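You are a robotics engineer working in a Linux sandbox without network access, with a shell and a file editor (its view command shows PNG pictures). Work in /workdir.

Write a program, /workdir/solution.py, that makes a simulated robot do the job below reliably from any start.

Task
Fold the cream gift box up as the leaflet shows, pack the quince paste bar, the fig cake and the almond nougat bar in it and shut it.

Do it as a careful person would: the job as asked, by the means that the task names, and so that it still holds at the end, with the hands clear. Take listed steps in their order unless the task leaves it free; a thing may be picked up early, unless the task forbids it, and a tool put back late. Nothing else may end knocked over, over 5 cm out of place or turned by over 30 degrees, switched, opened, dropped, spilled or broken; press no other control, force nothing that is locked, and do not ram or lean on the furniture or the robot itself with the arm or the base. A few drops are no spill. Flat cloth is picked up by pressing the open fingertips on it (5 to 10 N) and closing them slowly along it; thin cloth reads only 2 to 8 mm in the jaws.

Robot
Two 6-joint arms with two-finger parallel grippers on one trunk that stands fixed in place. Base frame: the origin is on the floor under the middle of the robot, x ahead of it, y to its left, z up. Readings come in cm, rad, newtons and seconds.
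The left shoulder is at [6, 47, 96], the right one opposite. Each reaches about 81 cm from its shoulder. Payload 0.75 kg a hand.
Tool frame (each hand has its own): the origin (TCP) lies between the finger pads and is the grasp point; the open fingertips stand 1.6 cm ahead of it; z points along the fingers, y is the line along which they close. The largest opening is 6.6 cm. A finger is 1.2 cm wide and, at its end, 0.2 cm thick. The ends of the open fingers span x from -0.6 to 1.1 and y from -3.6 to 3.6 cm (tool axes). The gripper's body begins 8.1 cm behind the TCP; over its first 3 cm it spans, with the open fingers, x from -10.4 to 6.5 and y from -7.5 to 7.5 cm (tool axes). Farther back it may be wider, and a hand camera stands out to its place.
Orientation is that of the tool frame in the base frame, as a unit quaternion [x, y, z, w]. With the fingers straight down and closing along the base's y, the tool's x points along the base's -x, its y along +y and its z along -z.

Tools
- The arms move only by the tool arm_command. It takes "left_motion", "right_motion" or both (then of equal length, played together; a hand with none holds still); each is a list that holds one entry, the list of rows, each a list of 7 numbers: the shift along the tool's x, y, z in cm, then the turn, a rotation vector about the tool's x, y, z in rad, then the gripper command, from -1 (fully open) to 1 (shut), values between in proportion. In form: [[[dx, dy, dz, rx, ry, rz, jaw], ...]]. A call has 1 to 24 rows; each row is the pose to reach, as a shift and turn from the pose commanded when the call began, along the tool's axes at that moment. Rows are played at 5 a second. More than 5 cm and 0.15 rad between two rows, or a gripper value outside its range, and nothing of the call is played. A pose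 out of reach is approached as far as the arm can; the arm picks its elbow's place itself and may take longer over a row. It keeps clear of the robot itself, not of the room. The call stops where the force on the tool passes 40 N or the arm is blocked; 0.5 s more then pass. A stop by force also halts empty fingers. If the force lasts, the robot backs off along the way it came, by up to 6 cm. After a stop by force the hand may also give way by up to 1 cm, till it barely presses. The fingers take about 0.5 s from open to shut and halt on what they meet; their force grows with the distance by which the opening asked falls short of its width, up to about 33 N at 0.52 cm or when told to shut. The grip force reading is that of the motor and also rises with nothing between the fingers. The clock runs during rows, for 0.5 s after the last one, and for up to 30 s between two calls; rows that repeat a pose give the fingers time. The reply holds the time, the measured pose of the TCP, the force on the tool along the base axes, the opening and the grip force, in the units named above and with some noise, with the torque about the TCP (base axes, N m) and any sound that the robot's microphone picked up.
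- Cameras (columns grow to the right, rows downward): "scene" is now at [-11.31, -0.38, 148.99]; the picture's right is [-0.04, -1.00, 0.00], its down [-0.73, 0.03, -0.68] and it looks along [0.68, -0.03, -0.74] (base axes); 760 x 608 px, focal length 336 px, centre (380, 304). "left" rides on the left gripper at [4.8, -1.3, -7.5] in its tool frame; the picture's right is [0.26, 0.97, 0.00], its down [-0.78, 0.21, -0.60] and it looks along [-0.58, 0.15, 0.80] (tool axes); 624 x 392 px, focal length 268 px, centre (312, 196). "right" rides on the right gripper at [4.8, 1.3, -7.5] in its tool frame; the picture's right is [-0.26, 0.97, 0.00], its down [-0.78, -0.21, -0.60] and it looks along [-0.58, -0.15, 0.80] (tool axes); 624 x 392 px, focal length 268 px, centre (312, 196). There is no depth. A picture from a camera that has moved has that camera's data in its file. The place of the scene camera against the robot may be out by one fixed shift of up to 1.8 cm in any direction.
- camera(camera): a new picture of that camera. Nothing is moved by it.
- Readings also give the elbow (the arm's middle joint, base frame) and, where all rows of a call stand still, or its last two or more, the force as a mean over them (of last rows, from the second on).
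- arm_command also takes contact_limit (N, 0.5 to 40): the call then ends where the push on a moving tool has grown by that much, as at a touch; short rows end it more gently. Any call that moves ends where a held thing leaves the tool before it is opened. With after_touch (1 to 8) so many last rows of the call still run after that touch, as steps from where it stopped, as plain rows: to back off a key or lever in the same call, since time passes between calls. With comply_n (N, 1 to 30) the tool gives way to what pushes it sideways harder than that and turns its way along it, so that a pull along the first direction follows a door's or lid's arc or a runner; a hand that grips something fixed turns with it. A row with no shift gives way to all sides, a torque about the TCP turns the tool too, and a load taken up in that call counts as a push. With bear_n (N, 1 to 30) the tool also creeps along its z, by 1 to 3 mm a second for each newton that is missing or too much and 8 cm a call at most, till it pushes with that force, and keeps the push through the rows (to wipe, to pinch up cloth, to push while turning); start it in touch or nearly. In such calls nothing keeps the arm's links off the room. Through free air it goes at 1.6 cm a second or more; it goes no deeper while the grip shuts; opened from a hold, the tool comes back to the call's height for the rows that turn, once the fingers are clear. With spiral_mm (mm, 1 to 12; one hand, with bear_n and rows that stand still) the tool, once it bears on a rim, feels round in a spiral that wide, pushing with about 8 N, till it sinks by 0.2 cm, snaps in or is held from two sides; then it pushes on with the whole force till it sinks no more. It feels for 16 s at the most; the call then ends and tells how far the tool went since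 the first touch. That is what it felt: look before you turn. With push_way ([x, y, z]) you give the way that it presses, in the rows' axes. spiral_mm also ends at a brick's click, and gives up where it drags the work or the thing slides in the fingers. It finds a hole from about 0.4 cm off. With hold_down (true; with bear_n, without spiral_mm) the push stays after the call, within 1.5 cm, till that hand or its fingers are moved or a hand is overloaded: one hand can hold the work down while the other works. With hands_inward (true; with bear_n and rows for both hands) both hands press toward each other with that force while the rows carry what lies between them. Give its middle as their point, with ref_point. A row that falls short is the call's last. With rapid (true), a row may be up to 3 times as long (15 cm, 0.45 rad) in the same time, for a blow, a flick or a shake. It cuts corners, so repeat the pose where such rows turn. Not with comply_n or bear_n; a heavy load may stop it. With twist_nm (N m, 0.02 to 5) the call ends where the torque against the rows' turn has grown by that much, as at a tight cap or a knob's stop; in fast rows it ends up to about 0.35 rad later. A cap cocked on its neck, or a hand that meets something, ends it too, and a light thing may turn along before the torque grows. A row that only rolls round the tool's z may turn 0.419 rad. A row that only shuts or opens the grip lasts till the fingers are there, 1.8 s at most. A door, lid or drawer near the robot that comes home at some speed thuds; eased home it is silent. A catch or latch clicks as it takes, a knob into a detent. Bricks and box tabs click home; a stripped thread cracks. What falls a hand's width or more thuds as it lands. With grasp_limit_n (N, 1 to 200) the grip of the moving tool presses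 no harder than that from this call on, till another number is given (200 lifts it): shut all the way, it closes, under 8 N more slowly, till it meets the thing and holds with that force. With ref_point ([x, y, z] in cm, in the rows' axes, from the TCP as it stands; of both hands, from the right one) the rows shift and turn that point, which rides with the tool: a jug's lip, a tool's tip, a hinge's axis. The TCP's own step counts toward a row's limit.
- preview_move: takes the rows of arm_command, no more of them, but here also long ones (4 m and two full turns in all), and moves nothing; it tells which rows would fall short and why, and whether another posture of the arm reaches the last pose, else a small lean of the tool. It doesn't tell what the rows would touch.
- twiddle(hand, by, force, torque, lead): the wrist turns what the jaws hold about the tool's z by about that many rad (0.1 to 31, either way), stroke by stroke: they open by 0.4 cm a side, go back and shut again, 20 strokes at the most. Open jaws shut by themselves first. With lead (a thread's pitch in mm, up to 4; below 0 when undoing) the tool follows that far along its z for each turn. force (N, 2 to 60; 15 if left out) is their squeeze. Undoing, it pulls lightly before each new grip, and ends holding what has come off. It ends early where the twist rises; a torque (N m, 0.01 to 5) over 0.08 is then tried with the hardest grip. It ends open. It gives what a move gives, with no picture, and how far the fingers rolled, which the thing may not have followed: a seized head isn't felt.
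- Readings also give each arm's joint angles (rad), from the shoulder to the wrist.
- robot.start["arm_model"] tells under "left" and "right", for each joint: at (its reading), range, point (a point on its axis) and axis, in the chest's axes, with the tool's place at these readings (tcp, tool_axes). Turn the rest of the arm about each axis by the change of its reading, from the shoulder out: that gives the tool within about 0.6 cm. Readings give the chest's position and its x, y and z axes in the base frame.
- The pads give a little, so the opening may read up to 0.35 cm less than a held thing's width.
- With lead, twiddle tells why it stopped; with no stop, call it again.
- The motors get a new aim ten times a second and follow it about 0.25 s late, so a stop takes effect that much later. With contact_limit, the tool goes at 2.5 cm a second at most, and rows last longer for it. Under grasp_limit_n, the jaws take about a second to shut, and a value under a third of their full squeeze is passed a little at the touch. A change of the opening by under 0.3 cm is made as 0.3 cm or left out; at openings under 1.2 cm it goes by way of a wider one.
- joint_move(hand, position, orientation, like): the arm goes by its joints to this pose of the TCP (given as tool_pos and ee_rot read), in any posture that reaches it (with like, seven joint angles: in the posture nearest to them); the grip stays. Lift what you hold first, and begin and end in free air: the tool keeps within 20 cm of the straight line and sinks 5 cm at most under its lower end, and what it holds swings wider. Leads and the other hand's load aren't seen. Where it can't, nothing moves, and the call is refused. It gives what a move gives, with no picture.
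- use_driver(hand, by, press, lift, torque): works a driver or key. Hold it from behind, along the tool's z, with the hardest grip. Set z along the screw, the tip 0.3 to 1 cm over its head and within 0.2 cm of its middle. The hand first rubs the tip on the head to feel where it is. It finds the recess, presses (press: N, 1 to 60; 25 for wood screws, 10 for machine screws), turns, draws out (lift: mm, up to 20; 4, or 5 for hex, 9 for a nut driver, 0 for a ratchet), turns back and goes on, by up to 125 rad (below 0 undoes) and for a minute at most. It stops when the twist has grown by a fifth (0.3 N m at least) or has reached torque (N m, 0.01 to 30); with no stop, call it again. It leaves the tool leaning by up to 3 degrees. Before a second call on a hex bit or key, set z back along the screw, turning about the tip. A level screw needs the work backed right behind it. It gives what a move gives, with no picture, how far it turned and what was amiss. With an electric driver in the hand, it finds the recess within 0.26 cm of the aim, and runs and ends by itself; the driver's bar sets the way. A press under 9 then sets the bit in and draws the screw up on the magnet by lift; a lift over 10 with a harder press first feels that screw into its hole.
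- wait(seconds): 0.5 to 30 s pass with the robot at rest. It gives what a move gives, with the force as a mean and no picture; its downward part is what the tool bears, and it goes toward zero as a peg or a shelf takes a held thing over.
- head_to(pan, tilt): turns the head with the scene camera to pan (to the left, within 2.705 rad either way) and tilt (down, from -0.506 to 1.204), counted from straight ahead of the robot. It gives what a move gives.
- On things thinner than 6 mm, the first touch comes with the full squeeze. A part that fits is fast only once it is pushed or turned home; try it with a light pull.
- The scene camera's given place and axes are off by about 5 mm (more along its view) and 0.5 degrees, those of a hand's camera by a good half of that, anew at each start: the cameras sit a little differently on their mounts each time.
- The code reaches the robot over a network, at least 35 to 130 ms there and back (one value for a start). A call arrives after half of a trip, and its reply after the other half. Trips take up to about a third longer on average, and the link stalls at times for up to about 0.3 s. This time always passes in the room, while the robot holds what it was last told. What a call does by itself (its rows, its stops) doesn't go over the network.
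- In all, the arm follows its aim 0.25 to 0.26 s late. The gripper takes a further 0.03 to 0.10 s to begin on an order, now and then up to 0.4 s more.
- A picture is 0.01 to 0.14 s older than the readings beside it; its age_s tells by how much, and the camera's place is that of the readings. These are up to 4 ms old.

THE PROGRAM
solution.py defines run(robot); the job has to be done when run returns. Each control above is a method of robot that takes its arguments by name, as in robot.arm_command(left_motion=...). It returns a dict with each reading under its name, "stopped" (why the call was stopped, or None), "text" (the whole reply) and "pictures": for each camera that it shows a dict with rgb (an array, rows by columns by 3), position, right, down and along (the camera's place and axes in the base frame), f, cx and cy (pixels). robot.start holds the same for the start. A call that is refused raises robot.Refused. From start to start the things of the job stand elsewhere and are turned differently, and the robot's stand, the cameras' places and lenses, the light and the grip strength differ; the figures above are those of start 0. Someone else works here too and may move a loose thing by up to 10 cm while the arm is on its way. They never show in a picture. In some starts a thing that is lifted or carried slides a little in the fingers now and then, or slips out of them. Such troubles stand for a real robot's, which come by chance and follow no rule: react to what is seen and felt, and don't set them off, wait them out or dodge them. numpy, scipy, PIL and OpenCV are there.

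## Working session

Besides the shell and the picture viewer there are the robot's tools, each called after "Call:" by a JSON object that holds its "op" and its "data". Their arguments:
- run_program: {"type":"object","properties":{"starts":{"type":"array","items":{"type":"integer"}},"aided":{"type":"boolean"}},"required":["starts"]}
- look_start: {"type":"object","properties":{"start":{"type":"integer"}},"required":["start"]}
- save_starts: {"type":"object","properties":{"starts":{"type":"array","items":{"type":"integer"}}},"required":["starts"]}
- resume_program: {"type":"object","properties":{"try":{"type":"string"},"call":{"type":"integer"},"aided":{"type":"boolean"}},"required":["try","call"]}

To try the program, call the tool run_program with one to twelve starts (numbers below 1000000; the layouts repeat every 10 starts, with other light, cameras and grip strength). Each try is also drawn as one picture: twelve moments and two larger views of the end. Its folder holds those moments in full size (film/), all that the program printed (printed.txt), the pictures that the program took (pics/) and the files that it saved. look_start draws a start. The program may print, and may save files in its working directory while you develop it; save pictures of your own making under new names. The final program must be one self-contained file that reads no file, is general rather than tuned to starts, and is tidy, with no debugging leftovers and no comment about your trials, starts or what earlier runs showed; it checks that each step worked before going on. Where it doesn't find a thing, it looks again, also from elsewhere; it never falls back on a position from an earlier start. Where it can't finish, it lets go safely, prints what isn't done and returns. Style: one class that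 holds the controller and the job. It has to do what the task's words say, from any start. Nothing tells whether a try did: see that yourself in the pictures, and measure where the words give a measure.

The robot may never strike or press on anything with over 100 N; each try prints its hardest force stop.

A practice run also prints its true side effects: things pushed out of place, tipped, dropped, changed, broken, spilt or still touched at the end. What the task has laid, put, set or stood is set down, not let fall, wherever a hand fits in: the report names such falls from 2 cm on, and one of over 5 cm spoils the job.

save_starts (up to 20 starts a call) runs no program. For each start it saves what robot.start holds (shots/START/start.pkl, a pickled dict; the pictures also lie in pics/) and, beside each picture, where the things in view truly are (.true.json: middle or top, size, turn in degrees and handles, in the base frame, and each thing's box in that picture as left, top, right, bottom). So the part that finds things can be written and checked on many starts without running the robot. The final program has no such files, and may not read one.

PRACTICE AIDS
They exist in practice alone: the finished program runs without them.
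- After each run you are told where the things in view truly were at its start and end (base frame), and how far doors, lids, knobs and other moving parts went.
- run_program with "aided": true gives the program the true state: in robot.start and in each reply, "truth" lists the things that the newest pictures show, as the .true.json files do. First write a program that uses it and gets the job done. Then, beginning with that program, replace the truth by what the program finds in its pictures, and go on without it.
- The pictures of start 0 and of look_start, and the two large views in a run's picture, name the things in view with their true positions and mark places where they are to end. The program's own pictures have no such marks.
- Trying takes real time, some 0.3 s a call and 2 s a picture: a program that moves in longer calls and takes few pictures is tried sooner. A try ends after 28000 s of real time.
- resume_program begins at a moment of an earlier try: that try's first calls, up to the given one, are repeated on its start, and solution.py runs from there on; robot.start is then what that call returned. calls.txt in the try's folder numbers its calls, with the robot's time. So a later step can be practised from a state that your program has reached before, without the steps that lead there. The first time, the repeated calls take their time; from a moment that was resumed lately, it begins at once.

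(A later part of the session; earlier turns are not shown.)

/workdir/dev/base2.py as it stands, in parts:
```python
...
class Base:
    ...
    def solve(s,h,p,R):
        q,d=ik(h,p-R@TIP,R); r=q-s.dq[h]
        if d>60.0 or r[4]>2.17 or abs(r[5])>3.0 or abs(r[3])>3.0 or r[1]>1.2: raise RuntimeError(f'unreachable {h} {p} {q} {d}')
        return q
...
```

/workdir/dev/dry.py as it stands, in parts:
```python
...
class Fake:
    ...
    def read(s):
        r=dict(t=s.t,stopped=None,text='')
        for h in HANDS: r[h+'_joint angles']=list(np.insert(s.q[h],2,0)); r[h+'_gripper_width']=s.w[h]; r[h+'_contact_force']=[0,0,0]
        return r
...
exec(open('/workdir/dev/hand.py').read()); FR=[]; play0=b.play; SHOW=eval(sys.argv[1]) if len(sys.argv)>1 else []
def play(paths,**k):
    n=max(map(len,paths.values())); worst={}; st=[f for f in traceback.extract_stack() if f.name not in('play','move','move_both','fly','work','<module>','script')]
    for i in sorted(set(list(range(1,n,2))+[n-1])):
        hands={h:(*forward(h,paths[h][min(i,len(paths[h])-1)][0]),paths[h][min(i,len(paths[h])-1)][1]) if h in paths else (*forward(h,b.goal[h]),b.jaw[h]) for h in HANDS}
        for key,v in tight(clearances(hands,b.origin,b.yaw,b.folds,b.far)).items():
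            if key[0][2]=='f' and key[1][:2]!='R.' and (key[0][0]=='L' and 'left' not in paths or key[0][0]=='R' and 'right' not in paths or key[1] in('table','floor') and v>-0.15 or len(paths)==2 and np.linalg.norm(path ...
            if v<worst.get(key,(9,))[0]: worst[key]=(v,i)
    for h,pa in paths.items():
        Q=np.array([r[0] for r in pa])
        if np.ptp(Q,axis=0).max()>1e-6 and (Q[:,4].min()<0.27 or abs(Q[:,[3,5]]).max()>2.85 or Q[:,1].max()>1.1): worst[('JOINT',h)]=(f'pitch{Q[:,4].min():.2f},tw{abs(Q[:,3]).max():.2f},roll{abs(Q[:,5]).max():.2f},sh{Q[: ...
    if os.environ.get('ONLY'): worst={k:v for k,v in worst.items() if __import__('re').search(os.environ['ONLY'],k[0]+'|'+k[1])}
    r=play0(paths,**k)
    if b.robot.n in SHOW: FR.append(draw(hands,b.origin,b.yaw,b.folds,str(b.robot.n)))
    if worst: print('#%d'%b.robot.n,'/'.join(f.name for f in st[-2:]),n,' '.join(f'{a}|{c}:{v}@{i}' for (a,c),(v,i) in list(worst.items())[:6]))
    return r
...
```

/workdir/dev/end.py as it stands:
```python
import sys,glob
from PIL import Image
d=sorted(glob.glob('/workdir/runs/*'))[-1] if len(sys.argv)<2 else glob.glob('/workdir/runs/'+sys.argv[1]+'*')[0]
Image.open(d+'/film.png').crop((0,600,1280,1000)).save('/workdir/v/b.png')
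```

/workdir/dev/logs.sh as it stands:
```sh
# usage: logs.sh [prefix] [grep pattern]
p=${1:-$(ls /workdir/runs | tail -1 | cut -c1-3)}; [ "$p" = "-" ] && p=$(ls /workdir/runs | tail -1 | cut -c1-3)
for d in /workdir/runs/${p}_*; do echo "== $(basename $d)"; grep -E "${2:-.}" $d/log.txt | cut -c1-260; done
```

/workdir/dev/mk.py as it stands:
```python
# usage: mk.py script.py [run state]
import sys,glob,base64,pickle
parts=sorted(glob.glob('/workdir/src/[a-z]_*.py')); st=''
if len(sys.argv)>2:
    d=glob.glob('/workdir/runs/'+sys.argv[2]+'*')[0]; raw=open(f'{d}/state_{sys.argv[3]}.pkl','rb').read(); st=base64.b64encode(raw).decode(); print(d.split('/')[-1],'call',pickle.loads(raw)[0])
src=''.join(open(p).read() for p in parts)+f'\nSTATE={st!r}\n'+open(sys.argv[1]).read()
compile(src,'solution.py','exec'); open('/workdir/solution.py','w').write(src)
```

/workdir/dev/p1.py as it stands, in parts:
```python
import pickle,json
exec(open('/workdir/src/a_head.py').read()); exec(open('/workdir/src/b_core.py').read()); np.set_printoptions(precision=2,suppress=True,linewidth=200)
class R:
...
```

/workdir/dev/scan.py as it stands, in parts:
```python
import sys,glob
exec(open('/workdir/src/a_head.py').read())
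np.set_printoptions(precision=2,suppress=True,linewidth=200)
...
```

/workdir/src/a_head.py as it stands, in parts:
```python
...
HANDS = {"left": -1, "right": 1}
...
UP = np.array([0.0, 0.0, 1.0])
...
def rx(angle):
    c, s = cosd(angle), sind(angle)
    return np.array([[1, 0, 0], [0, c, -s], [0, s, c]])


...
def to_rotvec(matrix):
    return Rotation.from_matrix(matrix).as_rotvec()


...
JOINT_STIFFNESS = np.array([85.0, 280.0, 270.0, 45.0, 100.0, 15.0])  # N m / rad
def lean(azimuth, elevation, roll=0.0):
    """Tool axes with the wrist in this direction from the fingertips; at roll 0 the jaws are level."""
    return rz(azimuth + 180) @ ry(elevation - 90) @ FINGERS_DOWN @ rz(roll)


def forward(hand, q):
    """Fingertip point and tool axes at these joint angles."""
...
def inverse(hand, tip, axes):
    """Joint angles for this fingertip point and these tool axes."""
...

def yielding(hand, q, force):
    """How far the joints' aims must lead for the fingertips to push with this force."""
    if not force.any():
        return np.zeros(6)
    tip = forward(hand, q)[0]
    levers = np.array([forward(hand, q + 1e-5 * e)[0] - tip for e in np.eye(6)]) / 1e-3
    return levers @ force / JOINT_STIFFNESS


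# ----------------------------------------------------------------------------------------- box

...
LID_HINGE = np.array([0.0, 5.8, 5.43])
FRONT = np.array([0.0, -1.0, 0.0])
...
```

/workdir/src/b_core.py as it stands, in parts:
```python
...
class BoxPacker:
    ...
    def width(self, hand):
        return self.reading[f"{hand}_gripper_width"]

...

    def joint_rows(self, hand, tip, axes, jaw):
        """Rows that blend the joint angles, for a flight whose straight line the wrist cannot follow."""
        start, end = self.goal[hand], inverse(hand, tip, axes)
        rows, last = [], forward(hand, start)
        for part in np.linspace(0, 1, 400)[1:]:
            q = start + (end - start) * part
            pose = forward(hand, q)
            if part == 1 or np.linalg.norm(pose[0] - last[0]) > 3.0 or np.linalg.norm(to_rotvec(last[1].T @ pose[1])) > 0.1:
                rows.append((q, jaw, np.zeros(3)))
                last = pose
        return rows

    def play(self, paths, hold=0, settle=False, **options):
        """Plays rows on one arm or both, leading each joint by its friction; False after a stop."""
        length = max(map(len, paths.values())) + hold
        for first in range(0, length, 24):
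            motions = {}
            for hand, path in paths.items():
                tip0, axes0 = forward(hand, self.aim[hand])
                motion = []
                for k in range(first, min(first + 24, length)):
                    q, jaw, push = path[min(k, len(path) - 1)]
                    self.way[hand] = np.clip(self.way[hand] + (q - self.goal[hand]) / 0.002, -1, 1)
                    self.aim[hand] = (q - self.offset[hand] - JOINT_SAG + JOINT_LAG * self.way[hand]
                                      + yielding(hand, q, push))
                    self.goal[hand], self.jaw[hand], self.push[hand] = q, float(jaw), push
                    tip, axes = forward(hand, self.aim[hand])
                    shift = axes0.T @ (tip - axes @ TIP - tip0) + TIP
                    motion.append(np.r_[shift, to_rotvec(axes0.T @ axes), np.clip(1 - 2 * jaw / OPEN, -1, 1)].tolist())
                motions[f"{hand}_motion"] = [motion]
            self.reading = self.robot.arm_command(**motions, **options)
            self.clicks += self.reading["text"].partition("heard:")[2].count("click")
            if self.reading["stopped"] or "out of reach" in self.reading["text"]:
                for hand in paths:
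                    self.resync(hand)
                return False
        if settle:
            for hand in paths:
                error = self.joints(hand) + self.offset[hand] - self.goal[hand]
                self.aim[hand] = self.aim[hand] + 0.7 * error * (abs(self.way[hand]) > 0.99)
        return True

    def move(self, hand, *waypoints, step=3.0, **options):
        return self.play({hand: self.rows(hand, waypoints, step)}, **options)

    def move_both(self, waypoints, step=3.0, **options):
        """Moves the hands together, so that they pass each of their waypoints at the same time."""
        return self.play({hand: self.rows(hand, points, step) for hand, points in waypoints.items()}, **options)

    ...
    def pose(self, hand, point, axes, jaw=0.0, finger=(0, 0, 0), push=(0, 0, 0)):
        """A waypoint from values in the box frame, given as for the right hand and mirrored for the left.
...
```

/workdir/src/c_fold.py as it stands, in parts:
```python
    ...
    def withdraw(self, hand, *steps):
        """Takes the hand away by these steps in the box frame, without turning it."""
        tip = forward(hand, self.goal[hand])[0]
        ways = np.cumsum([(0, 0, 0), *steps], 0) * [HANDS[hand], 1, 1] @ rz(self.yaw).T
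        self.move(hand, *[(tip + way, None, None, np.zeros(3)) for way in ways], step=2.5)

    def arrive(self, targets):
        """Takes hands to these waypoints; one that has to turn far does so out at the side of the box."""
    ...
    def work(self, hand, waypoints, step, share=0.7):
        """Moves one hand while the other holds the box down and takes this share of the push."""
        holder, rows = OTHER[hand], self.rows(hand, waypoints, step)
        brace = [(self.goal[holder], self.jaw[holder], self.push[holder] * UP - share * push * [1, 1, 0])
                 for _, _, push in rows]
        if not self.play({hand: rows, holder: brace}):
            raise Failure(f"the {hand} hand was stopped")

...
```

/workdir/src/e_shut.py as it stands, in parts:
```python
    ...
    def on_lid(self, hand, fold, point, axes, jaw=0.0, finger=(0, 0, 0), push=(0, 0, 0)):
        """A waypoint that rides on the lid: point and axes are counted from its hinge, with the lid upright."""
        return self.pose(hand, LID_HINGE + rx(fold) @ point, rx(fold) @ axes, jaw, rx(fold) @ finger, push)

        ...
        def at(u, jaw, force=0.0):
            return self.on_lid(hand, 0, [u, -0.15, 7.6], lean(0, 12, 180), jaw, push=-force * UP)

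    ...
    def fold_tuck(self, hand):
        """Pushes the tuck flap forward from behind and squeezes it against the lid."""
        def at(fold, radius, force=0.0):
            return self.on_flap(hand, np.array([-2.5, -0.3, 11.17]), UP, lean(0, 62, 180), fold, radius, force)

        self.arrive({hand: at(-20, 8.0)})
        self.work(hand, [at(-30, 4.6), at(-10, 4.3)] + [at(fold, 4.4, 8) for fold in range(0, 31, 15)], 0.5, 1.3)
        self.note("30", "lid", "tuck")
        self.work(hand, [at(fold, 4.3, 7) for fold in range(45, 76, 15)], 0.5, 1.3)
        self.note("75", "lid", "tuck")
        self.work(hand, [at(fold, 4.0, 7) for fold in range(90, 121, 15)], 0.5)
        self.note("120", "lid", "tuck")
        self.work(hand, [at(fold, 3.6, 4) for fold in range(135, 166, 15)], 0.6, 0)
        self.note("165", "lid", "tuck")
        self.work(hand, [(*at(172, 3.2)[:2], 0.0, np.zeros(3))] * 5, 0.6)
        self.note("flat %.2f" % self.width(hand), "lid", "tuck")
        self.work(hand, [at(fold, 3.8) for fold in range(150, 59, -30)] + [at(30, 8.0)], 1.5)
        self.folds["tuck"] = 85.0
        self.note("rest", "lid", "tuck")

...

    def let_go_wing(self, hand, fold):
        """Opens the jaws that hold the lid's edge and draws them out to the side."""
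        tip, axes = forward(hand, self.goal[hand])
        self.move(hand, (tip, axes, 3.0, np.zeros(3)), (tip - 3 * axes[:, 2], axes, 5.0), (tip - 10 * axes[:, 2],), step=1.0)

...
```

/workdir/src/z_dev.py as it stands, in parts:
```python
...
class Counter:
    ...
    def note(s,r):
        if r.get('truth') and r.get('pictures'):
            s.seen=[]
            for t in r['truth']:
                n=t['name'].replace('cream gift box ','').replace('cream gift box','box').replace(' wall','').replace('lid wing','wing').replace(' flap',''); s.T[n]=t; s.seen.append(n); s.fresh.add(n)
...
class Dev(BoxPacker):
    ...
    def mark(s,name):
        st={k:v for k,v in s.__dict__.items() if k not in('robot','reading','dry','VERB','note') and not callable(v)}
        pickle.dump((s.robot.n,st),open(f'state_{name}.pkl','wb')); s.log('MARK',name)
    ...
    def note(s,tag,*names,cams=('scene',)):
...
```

```bash
cd /workdir && sh dev/logs.sh
```

```text
== 056_start7
#409 688s    held 0.18 lid:1 Lwing:8 box [38.4, 0.3, 74.1] -91.0 F [-2 -2 15] [0 2 0]
#413 701s       w goal [-2.5   5.28 20.56] err [ 0.3   0.31 -0.85] rot [-1.1 -0.4 -0.5] push [ 0. -7. -4.] F [-13.  18.   1.] holder err [ 0.14  0.22 -0.19] [ -3. -13.  16.]
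#414 701s    30 lid:6 tuck:29 box [38.7, 0.4, 74.2] -93.0 F [ -3 -13  16] [-13  18   1]
#415 704s       w goal [-2.5   4.21 18.  ] err [ 0.4   0.27 -0.68] rot [-0.5 -0.4 -0.6] push [-0. -2. -7.] F [-11.  12.   4.] holder err [ 0.15  0.09 -0.2 ] [-2. -5. 15.]
#416 704s    75 lid:6 tuck:77 box [38.7, 0.4, 74.1] -93.0 F [-2 -4 14] [-10  12   4]
#417 707s       w goal [-2.5   4.44 14.86] err [ 0.55  0.41 -0.87] rot [-0.4 -0.6 -0.8] push [-0.  3. -6.] F [-3.  1.  6.] holder err [ 0.16  0.1  -0.18] [ 1.  1. 15.]
#418 707s    120 lid:5 tuck:129 box [38.7, 0.4, 74.1] -93.0 F [ 0  0 14] [-2  1  6]
#419 709s       w goal [-2.5   5.64 13.2 ] err [0.18 0.21 0.34] rot [ 0.1  0.2 -0.2] push [ 0.  4. -1.] F [ 15. -15.   7.] holder err [-0.42  0.88 -0.25] [ 2.  2. 15.]
#420 709s    165 lid:2 tuck:144 box [39.6, 0.4, 74.2] -88.0 F [ 1  1 15] [ 14 -14   6]
#421 710s       w goal [-2.5   5.88 13.47] err [0.11 0.05 0.07] rot [-0.8 -0.1 -0.4] push [0. 0. 0.] F [ 15. -12.   4.] holder err [-0.41  0.85 -0.22] [-1.  2. 13.]
#422 710s    flat 2.38 lid:2 tuck:145 box [39.7, 0.4, 74.2] -88.0 F [ 0  2 12] [ 15 -11   4]
#423 713s       w goal [-2.5   4.38 23.68] err [ 0.05 -0.04 -0.6 ] rot [-0.5 -0.1 -0. ] push [0. 0. 0.] F [-3.  1. -5.] holder err [-0.14  0.55 -0.24] [ 0.  1. 15.]
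#424 713s    rest lid:0 tuck:64 box [39.0, 0.4, 74.1] -90.0 F [ 0  0 15] [-2  1 -4]
#424 713s MARK tuck
#431 728s    flat 0.59 lid:0 Rwing:172 tuck:64 box [38.8, 0.4, 74.1] -91.0 F [-1  0 15] [ 0 -3  2]
#438 741s    flat 0.67 lid:1 Lwing:172 tuck:64 box [39.1, 0.6, 74.1] -93.0 F [-2 -5  3] [-1  4 13]
#438 741s MARK wings
#440 744s    half lid:52 tuck:64 box [38.6, 0.3, 74.1] -93.0 F [1 1 9] [-3  3  7]
#440 744s MARK half
```

```bash
cd /workdir && python3 - <<'E'
s=open('src/e_shut.py').read()
s=s.replace('''        self.work(hand, [at(fold, 3.6, 4) for fold in range(135, 166, 15)], 0.6, 0)
        self.note("165", "lid", "tuck")
        self.work(hand, [(*at(172, 3.2)[:2], 0.0, np.zeros(3))] * 5, 0.6)
        self.note("flat %.2f" % self.width(hand), "lid", "tuck")
        self.work(hand, [at(fold, 3.8) for fold in range(150, 59, -30)] + [at(30, 8.0)], 1.5)
        self.folds["tuck"] = 85.0
''','''        self.work(hand, [at(fold, 4.0) for fold in (105, 80, 55)] + [at(30, 8.0)], 1.5)
        self.folds["tuck"] = 57.0
''').replace("Pushes the tuck flap forward from behind and squeezes it against the lid.","Creases the tuck flap by pushing it forward from behind.")
a=s.index('    def let_go_wing')
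s=s[:a]+'''    def let_go_lid(self, hand):
        """Opens the jaws that hold the lid's edge a little and draws them out to the side."""
        tip, axes = forward(hand, self.goal[hand])
        self.move(hand, *[(tip - back * axes[:, 2], axes, jaw, np.zeros(3))
                          for back, jaw in ((0, 1.8), (0, 1.8), (3, 2.2), (6, 3.0), (11, 3.0))], step=1.0)

    def on_wing(self, hand, fold, push):
        """The waypoint with a flat wing and the lid between the jaws."""
        return self.on_lid(hand, fold, [6.2, -0.15, 7.2], lean(0, 20, 180), push=push)

    def lower_lid(self):
        """Swings the lid half shut with both wings held flat, so that they come down inside the side walls."""
        self.move_both({hand: [self.on_wing(hand, fold, -8 * UP) for fold in range(0, 46, 5)] for hand in HANDS}, step=1.0)
        self.folds["lid"] = 45.0
        self.note("half", "lid", "tuck")
        self.let_go_lid("right")
        self.folds["right wing"] = 88.0
        self.note("right out", "lid", "right wing")

    def tuck_in(self):
        """The left hand lowers the lid while the right one holds the tuck flap in, so that it passes behind the front wall."""
        axes = lean(-85, 47, 180)

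        def on_tuck(lid, fold, radius=3.2, force=0.0):
            normal = rx(lid + fold) @ FRONT
            point = LID_HINGE + rx(lid) @ [-3.0, 0, 11.17] + rx(lid + fold) @ [0, 0.45, radius]
            return self.pose("right", point, axes, push=force * normal)

        def on_top(lid, above=0.0, force=0.0):
            return self.pose("right", LID_HINGE + rx(lid) @ [0, 0.5 + above, 9.6], axes, push=-force * UP)

        def both(steps):
            self.move_both({"right": [on_tuck(lid, fold, 3.2, 7) for lid, fold in steps],
                            "left": [self.on_wing("left", lid, -5 * UP - 5 * rx(lid + fold) @ FRONT) for lid, fold in steps]},
                           step=9.0)

        self.arrive({"right": on_tuck(45, 15, 5.5)})
        self.move("right", on_tuck(45, 30, 3.6), on_tuck(45, 50), step=0.8)
        self.note("touch", "lid", "tuck")
        both([(45, fold) for fold in range(55, 121, 5)])
        self.note("bent", "lid", "tuck")
        both([(lid, 120) for lid in range(47, 62, 2)])
        self.note("61", "lid", "tuck")
        both([(lid, 120) for lid in range(63, 73, 1)])
        self.note("72", "lid", "tuck")
        self.move_both({"right": [on_tuck(72, 112), on_tuck(72, 75, 2.5), on_tuck(72, 40, 2.5), on_top(72, 2.0), on_top(72)],
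                        "left": [self.on_wing("left", 72, -5 * UP)]}, step=0.8)
        self.note("on top", "lid", "tuck")
        self.let_go_lid("left")
        self.note("left out", "lid", "tuck", "left wing")
        self.move("right", on_top(80, force=4), on_top(90, force=4), step=0.4)
        self.note("90", "lid", "tuck")
        self.move("right", on_top(90, force=18), hold=2)
        self.note("home", "lid", "tuck")
        self.withdraw("right", (0, 0, 3), (0, 0, 6))
        self.folds.update({"lid": 90.0, "tuck": 90.0, "left wing": 90.0})
        self.note("free", "lid", "tuck", "left wing", "right wing")
'''
open('src/e_shut.py','w').write(s)
E
cat > dev/s19.py <<'E'
def script(b):
    b.lower_lid(); b.mark('half'); b.tuck_in()
E
python3 dev/mk.py dev/s19.py 056 wings && PARKED=2 python3 dev/dry.py | tail -17
```

```text
056_start7 call 438
#439 lower_lid 11 L.f-|lid:-0.5@1 L.f-|left wing:-0.5@1 R.f+|lid:-0.3@1 R.f+|right wing:-0.3@1 L.f+|left wing:-0.2@1 L.f+|lid:0.2@1
#443 lower_lid/let_go_lid 14 R.f+|lid:0.4@1 R.f+|right wing:0.4@1 R.f-|right wing:0.6@1
#449 tuck_in/arrive 44 R.f-|platform:-3.6@19 R.f+|platform:-3.6@19
#455 tuck_in/both 15 L.f-|lid:-0.5@1 L.f-|left wing:-0.5@1 L.f+|left wing:-0.2@1 L.f+|lid:0.1@1 R.f-|tuck:-0.4@14 R.f+|tuck:-0.3@9
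#459 tuck_in/both 8 L.f-|lid:-0.5@1 L.f-|left wing:-0.5@1 R.f-|tuck:-0.6@3 R.f+|tuck:-0.6@5 L.f+|left wing:0.2@1 L.f+|lid:0.6@1
#463 tuck_in/both 10 R.d405|platform:-1.9@9 R.f+|tuck:-0.1@1 R.f-|tuck:0.0@1 L.f+|left outer:0.4@9 R.f-|front:0.1@9 R.f+|front:0.2@9
#467 tuck_in 18 R.d405|platform:-2.0@1 R.f-|front:-0.1@1 R.f+|front:-0.1@1 L.f+|left outer:0.4@1 L.f+|left top:0.4@1 L.f+|left inner:0.5@1
#471 tuck_in/let_go_lid 13 L.f+|left top:-0.3@1 L.f+|left outer:-0.3@1 L.f+|left inner:-0.3@1 L.f+|left front ear:0.3@1 L.rail|table:0.5@1 L.f+|front:0.6@1
#475 tuck_in 9 R.f+|tuck:-0.7@1 R.f-|tuck:-0.8@3 R.d405|platform:-1.4@8 R.f-|front:0.8@8 R.f+|front:0.8@8
#479 tuck_in 3 R.d405|platform:-1.4@1 R.f+|tuck:-0.1@1 R.f-|tuck:0.1@1 R.f-|front:0.8@1 R.f+|front:0.8@1
#483 tuck_in/withdraw 9 R.d405|platform:-1.4@1 R.f+|tuck:-0.6@5 R.f-|tuck:-0.6@5 R.f-|front:0.8@1 R.f+|front:0.8@1
dry ok, calls 48 time 44
```

```bash
cd /workdir && python3 - <<'E'
s=open('src/b_core.py').read()
a=s.index('    def joint_rows'); b=s.index('    def play')
s=s[:a]+'''    def joint_rows(self, hand, tip, axes, jaw):
        """Rows for a straight flight in which the wrist's joints turn evenly, so that it cannot flip."""
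        start, end = self.goal[hand], inverse(hand, tip, axes)
        first = last = forward(hand, start)
        rows, q = [], start
        for part in np.linspace(0, 1, 300)[1:-1]:
            q = q + (end - start) / 299
            q[:3] += np.linalg.solve(levers(hand, q)[:3].T, first[0] + part * (tip - first[0]) - forward(hand, q)[0])
            pose = forward(hand, q)
            if np.linalg.norm(pose[0] - last[0]) > 3.0 or np.linalg.norm(to_rotvec(last[1].T @ pose[1])) > 0.1:
                rows.append((q, jaw, np.zeros(3)))
                last = pose
        return rows + [(end, jaw, np.zeros(3))]

'''+s[b:]
s=s.replace("+ yielding(hand, q, push))","+ levers(hand, q) @ push / 100 / JOINT_STIFFNESS)")
open('src/b_core.py','w').write(s)
s=open('src/a_head.py').read()
a=s.index('def yielding'); b=s.index('# ----------------------------------------------------------------------------------------- box')
s=s[:a]+'''def levers(hand, q):
    """For each joint, how the fingertip point moves per radian."""
    tip = forward(hand, q)[0]
    return np.array([forward(hand, q + 1e-5 * e)[0] - tip for e in np.eye(6)]) / 1e-5


'''+s[b:]
open('src/a_head.py','w').write(s)
s=open('src/e_shut.py').read()
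s=s.replace("axes = lean(-85, 47, 180)","axes = lean(-85, 47)")
s=s.replace("on_tuck(lid, fold, 3.2, 7)","on_tuck(lid, fold, np.interp(lid, (60, 71), (3.2, 2.6)), 7)")
s=s.replace("range(63, 73, 1)","range(62, 71)").replace("on_tuck(72, 112), on_tuck(72, 75, 2.5), on_tuck(72, 40, 2.5), on_top(72, 2.0), on_top(72)","on_tuck(70, 100, 2.4), on_tuck(70, 65, 2.2), on_tuck(70, 10, 2.0), on_top(70, 1.8), on_top(70)").replace('"left", 72, -5','"left", 70, -5').replace('self.note("72"','self.note("70"')
open('src/e_shut.py','w').write(s)
E
python3 dev/mk.py dev/s19.py 056 wings && PARKED=2 python3 dev/dry.py | tail -17
```

```text
056_start7 call 438
#439 lower_lid 11 L.f-|lid:-0.5@1 L.f-|left wing:-0.5@1 R.f+|lid:-0.3@1 R.f+|right wing:-0.3@1 L.f+|left wing:-0.2@1 L.f+|lid:0.2@1
#443 lower_lid/let_go_lid 14 R.f+|lid:0.4@1 R.f+|right wing:0.4@1 R.f-|right wing:0.6@1
#454 tuck_in/both 15 L.f-|lid:-0.5@1 L.f-|left wing:-0.5@1 L.f+|left wing:-0.2@1 L.f+|lid:0.1@1 R.f-|tuck:-0.3@9 R.f+|tuck:-0.4@14
#458 tuck_in/both 8 L.f-|lid:-0.5@1 L.f-|left wing:-0.5@1 R.f+|tuck:-0.6@3 R.f-|tuck:-0.6@5 L.f+|left wing:0.2@1 L.f+|lid:0.6@1
#462 tuck_in/both 9 R.f-|tuck:-0.4@1 R.f+|tuck:-0.3@1 L.f+|left top:0.6@8 L.f+|left outer:0.6@8 L.f+|left inner:0.6@8
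#466 tuck_in 17 L.f+|left top:0.6@1 L.f+|left outer:0.6@1 L.f+|left inner:0.6@1 R.f-|tuck:-0.7@16 R.f-|front:0.8@1 R.f+|front:0.8@1
#470 tuck_in/let_go_lid 13 L.f+|left outer:-0.1@1 L.f+|left top:-0.1@1 L.f+|left inner:-0.0@1 L.f+|left front ear:0.6@1
#474 tuck_in 10 R.f-|tuck:-0.7@1 R.f+|tuck:-0.8@3
#478 tuck_in 3 R.f-|tuck:-0.4@1 R.f+|tuck:-0.2@1
#482 tuck_in/withdraw 9 R.f-|tuck:-0.6@5 R.f+|tuck:-0.6@5
dry ok, calls 47 time 39
```

Call:
{"op": "resume_program", "data": {"try": "056_start7", "call": 438, "aided": true}}

```text
start 7: the program ran to its end; ended at 782 s after 25 calls; force stops 0; side effects: none; picture: runs/057_start7/film.png
truly, at the start (base frame, cm): cream gift box middle [37.3, -10.1, 74.1], turned -60.0 degrees; quince paste bar middle [36.7, 33.9, 75.0], turned -105.0 degrees; cream gift box inside top [37.6, -9.9, 74.3], turned -60.0 degrees; fig cake middle [46.9, 31.6, 75.0], turned 27.0 degrees; almond nougat bar middle [30.0, -37.5, 75.0], turned -171.0 degrees; cream gift box left inner wall middle [27.8, 6.3, 74.1], turned to 0.0 degrees (shut 90.0, open 0.0); cream gift box left wall top middle [29.3, 3.8, 74.1], turned to 0.0 degrees (shut 90.0, open 0.0); cream gift box left back ear middle [38.2, 4.9, 74.1], turned to 0.0 degrees (shut 90.0, open 0.0); cream gift box front wall middle [30.1, -14.3, 74.1], turned to 0.0 degrees (shut 90.0, open 0.0); cream gift box left outer wall middle [30.8, 1.2, 74.1], turned to -0.0 degrees (shut 90.0, open 0.0); cream gift box right front ear middle [36.4, -25.0, 74.1], turned to -0.0 degrees (shut 90.0, open 0.0); cream gift box left lid wing middle [46.2, 8.0, 74.1], turned to 0.0 degrees (shut 90.0, open 0.0); cream gift box right outer wall middle [43.8, -21.3,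 74.1], turned to -0.0 degrees (shut 90.0, open 0.0); cream gift box left front ear middle [23.9, -3.4, 74.1], turned to -0.0 degrees (shut 90.0, open 0.0); cream gift box right wall top middle [45.3, -23.9, 74.1], turned to 0.0 degrees (shut 90.0, open 0.0); cream gift box back wall middle [44.6, -5.8, 74.1], turned to -0.0 degrees (shut 90.0, open 0.0)
truly, at the end (base frame, cm): cream gift box left wall top middle [38.5, 11.2, 79.5], turned to 80.5 degrees (shut 90.0, open 0.0); cream gift box left outer wall middle [38.5, 11.6, 76.8], turned to 89.6 degrees (shut 90.0, open 0.0); cream gift box left inner wall middle [38.5, 10.9, 77.0], turned to 98.7 degrees (shut 90.0, open 0.0); cream gift box left lid wing middle [38.5, 10.0, 77.3], turned to 103.3 degrees (shut 90.0, open 0.0); cream gift box lid middle [38.6, 1.2, 79.2], turned to 90.9 degrees (shut 90.0, open 0.0); cream gift box front wall middle [32.8, 1.2, 76.8], turned to 89.0 degrees (shut 90.0, open 0.0); cream gift box tuck flap middle [33.1, 1.2, 76.7], turned to 88.6 degrees (shut 90.0, open 0.0); cream gift box right wall top middle [38.6, -8.8, 79.5], turned to 80.8 degrees (shut 90.0, open 0.0); cream gift box right lid wing middle [38.6, -7.5, 77.3], turned to 103.3 degrees (shut 90.0, open 0.0); cream gift box right inner wall middle [38.6, -8.4, 77.0], turned to 98.3 degrees (shut 90.0, open 0.0); cream gift box back wall middle [44.2, 1.3, 76.8], turned to 91.4 degrees (shut 90.0, open 0.0); cream gift box right outer wall middle [38.6, -9.1, 76.8], turned to 89.5 degrees (shut 90.0, open 0.0)
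truly, parts that move: cream gift box left inner wall turns from 90 (shut) to 0 (open) degrees: 0 at the start, 0 to 98.7 on the way, 98.7 at the end; cream gift box left wall top turns from 90 (shut) to 0 (open) degrees: 0 at the start, 0 to 80.5 on the way, 80.5 at the end; cream gift box left back ear turns from 90 (shut) to 0 (open) degrees: 0 at the start, 0 to 0 on the way, 0 at the end; cream gift box front wall turns from 90 (shut) to 0 (open) degrees: 0 at the start, 0 to 89.5 on the way, 89 at the end; cream gift box left outer wall turns from 90 (shut) to 0 (open) degrees: -0 at the start, -0 to 89.9 on the way, 89.6 at the end; cream gift box right front ear turns from 90 (shut) to 0 (open) degrees: -0 at the start, -0 to -0 on the way, -0 at the end; cream gift box left lid wing turns from 90 (shut) to 0 (open) degrees: 0 at the start, 0 to 172 on the way, 103.3 at the end; cream gift box right outer wall turns from 90 (shut) to 0 (open) degrees: -0 at the start, -0 to 89.5 on the way, 89.5 at the end
```

```bash
cd /workdir && sh dev/logs.sh; python3 dev/end.py
```

```text
== 057_start7
#440 744s    half lid:47 tuck:64 box [38.6, 0.3, 74.1] -93.0 F [1 2 9] [-3  3  7]
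#442 748s    right out lid:47 Rwing:103 box [38.7, 0.3, 74.1] -92.0 F [3 2 8] [-3  4 -7]
#442 748s MARK half
#447 758s    touch lid:48 tuck:64 box [38.7, 0.3, 74.1] -92.0 F [2 1 8] [-2  0  2]
#449 762s    bent lid:45 tuck:117 box [38.6, 0.3, 74.2] -92.0 F [3 7 4] [ 4 -7  4]
#451 764s    61 lid:60 tuck:117 box [39.0, 0.5, 74.1] -90.0 F [3 7 6] [-1 -4  3]
#453 767s    70 lid:68 tuck:117 box [39.2, 0.6, 74.2] -89.0 F [-1  5 13] [ 2 -5  2]
#455 771s    on top lid:68 tuck:102 box [39.2, 0.6, 74.1] -89.0 F [-1 -1 11] [0 0 4]
#457 774s    left out lid:67 tuck:103 Lwing:103 box [38.6, 1.2, 74.1] -90.0 F [ 1  2 -8] [0 0 3]
#459 777s    90 lid:88 tuck:91 box [38.6, 1.2, 74.1] -90.0 F [ 2  1 -7] [0 0 5]
#461 779s    home lid:91 tuck:89 box [38.6, 1.2, 74.1] -90.0 F [ 1  2 -6] [ 0  2 15]
#463 781s    free lid:91 tuck:89 Lwing:103 Rwing:103 box [38.6, 1.2, 74.1] -90.0 F [ 1  1 -7] [ 0  0 -6]
```

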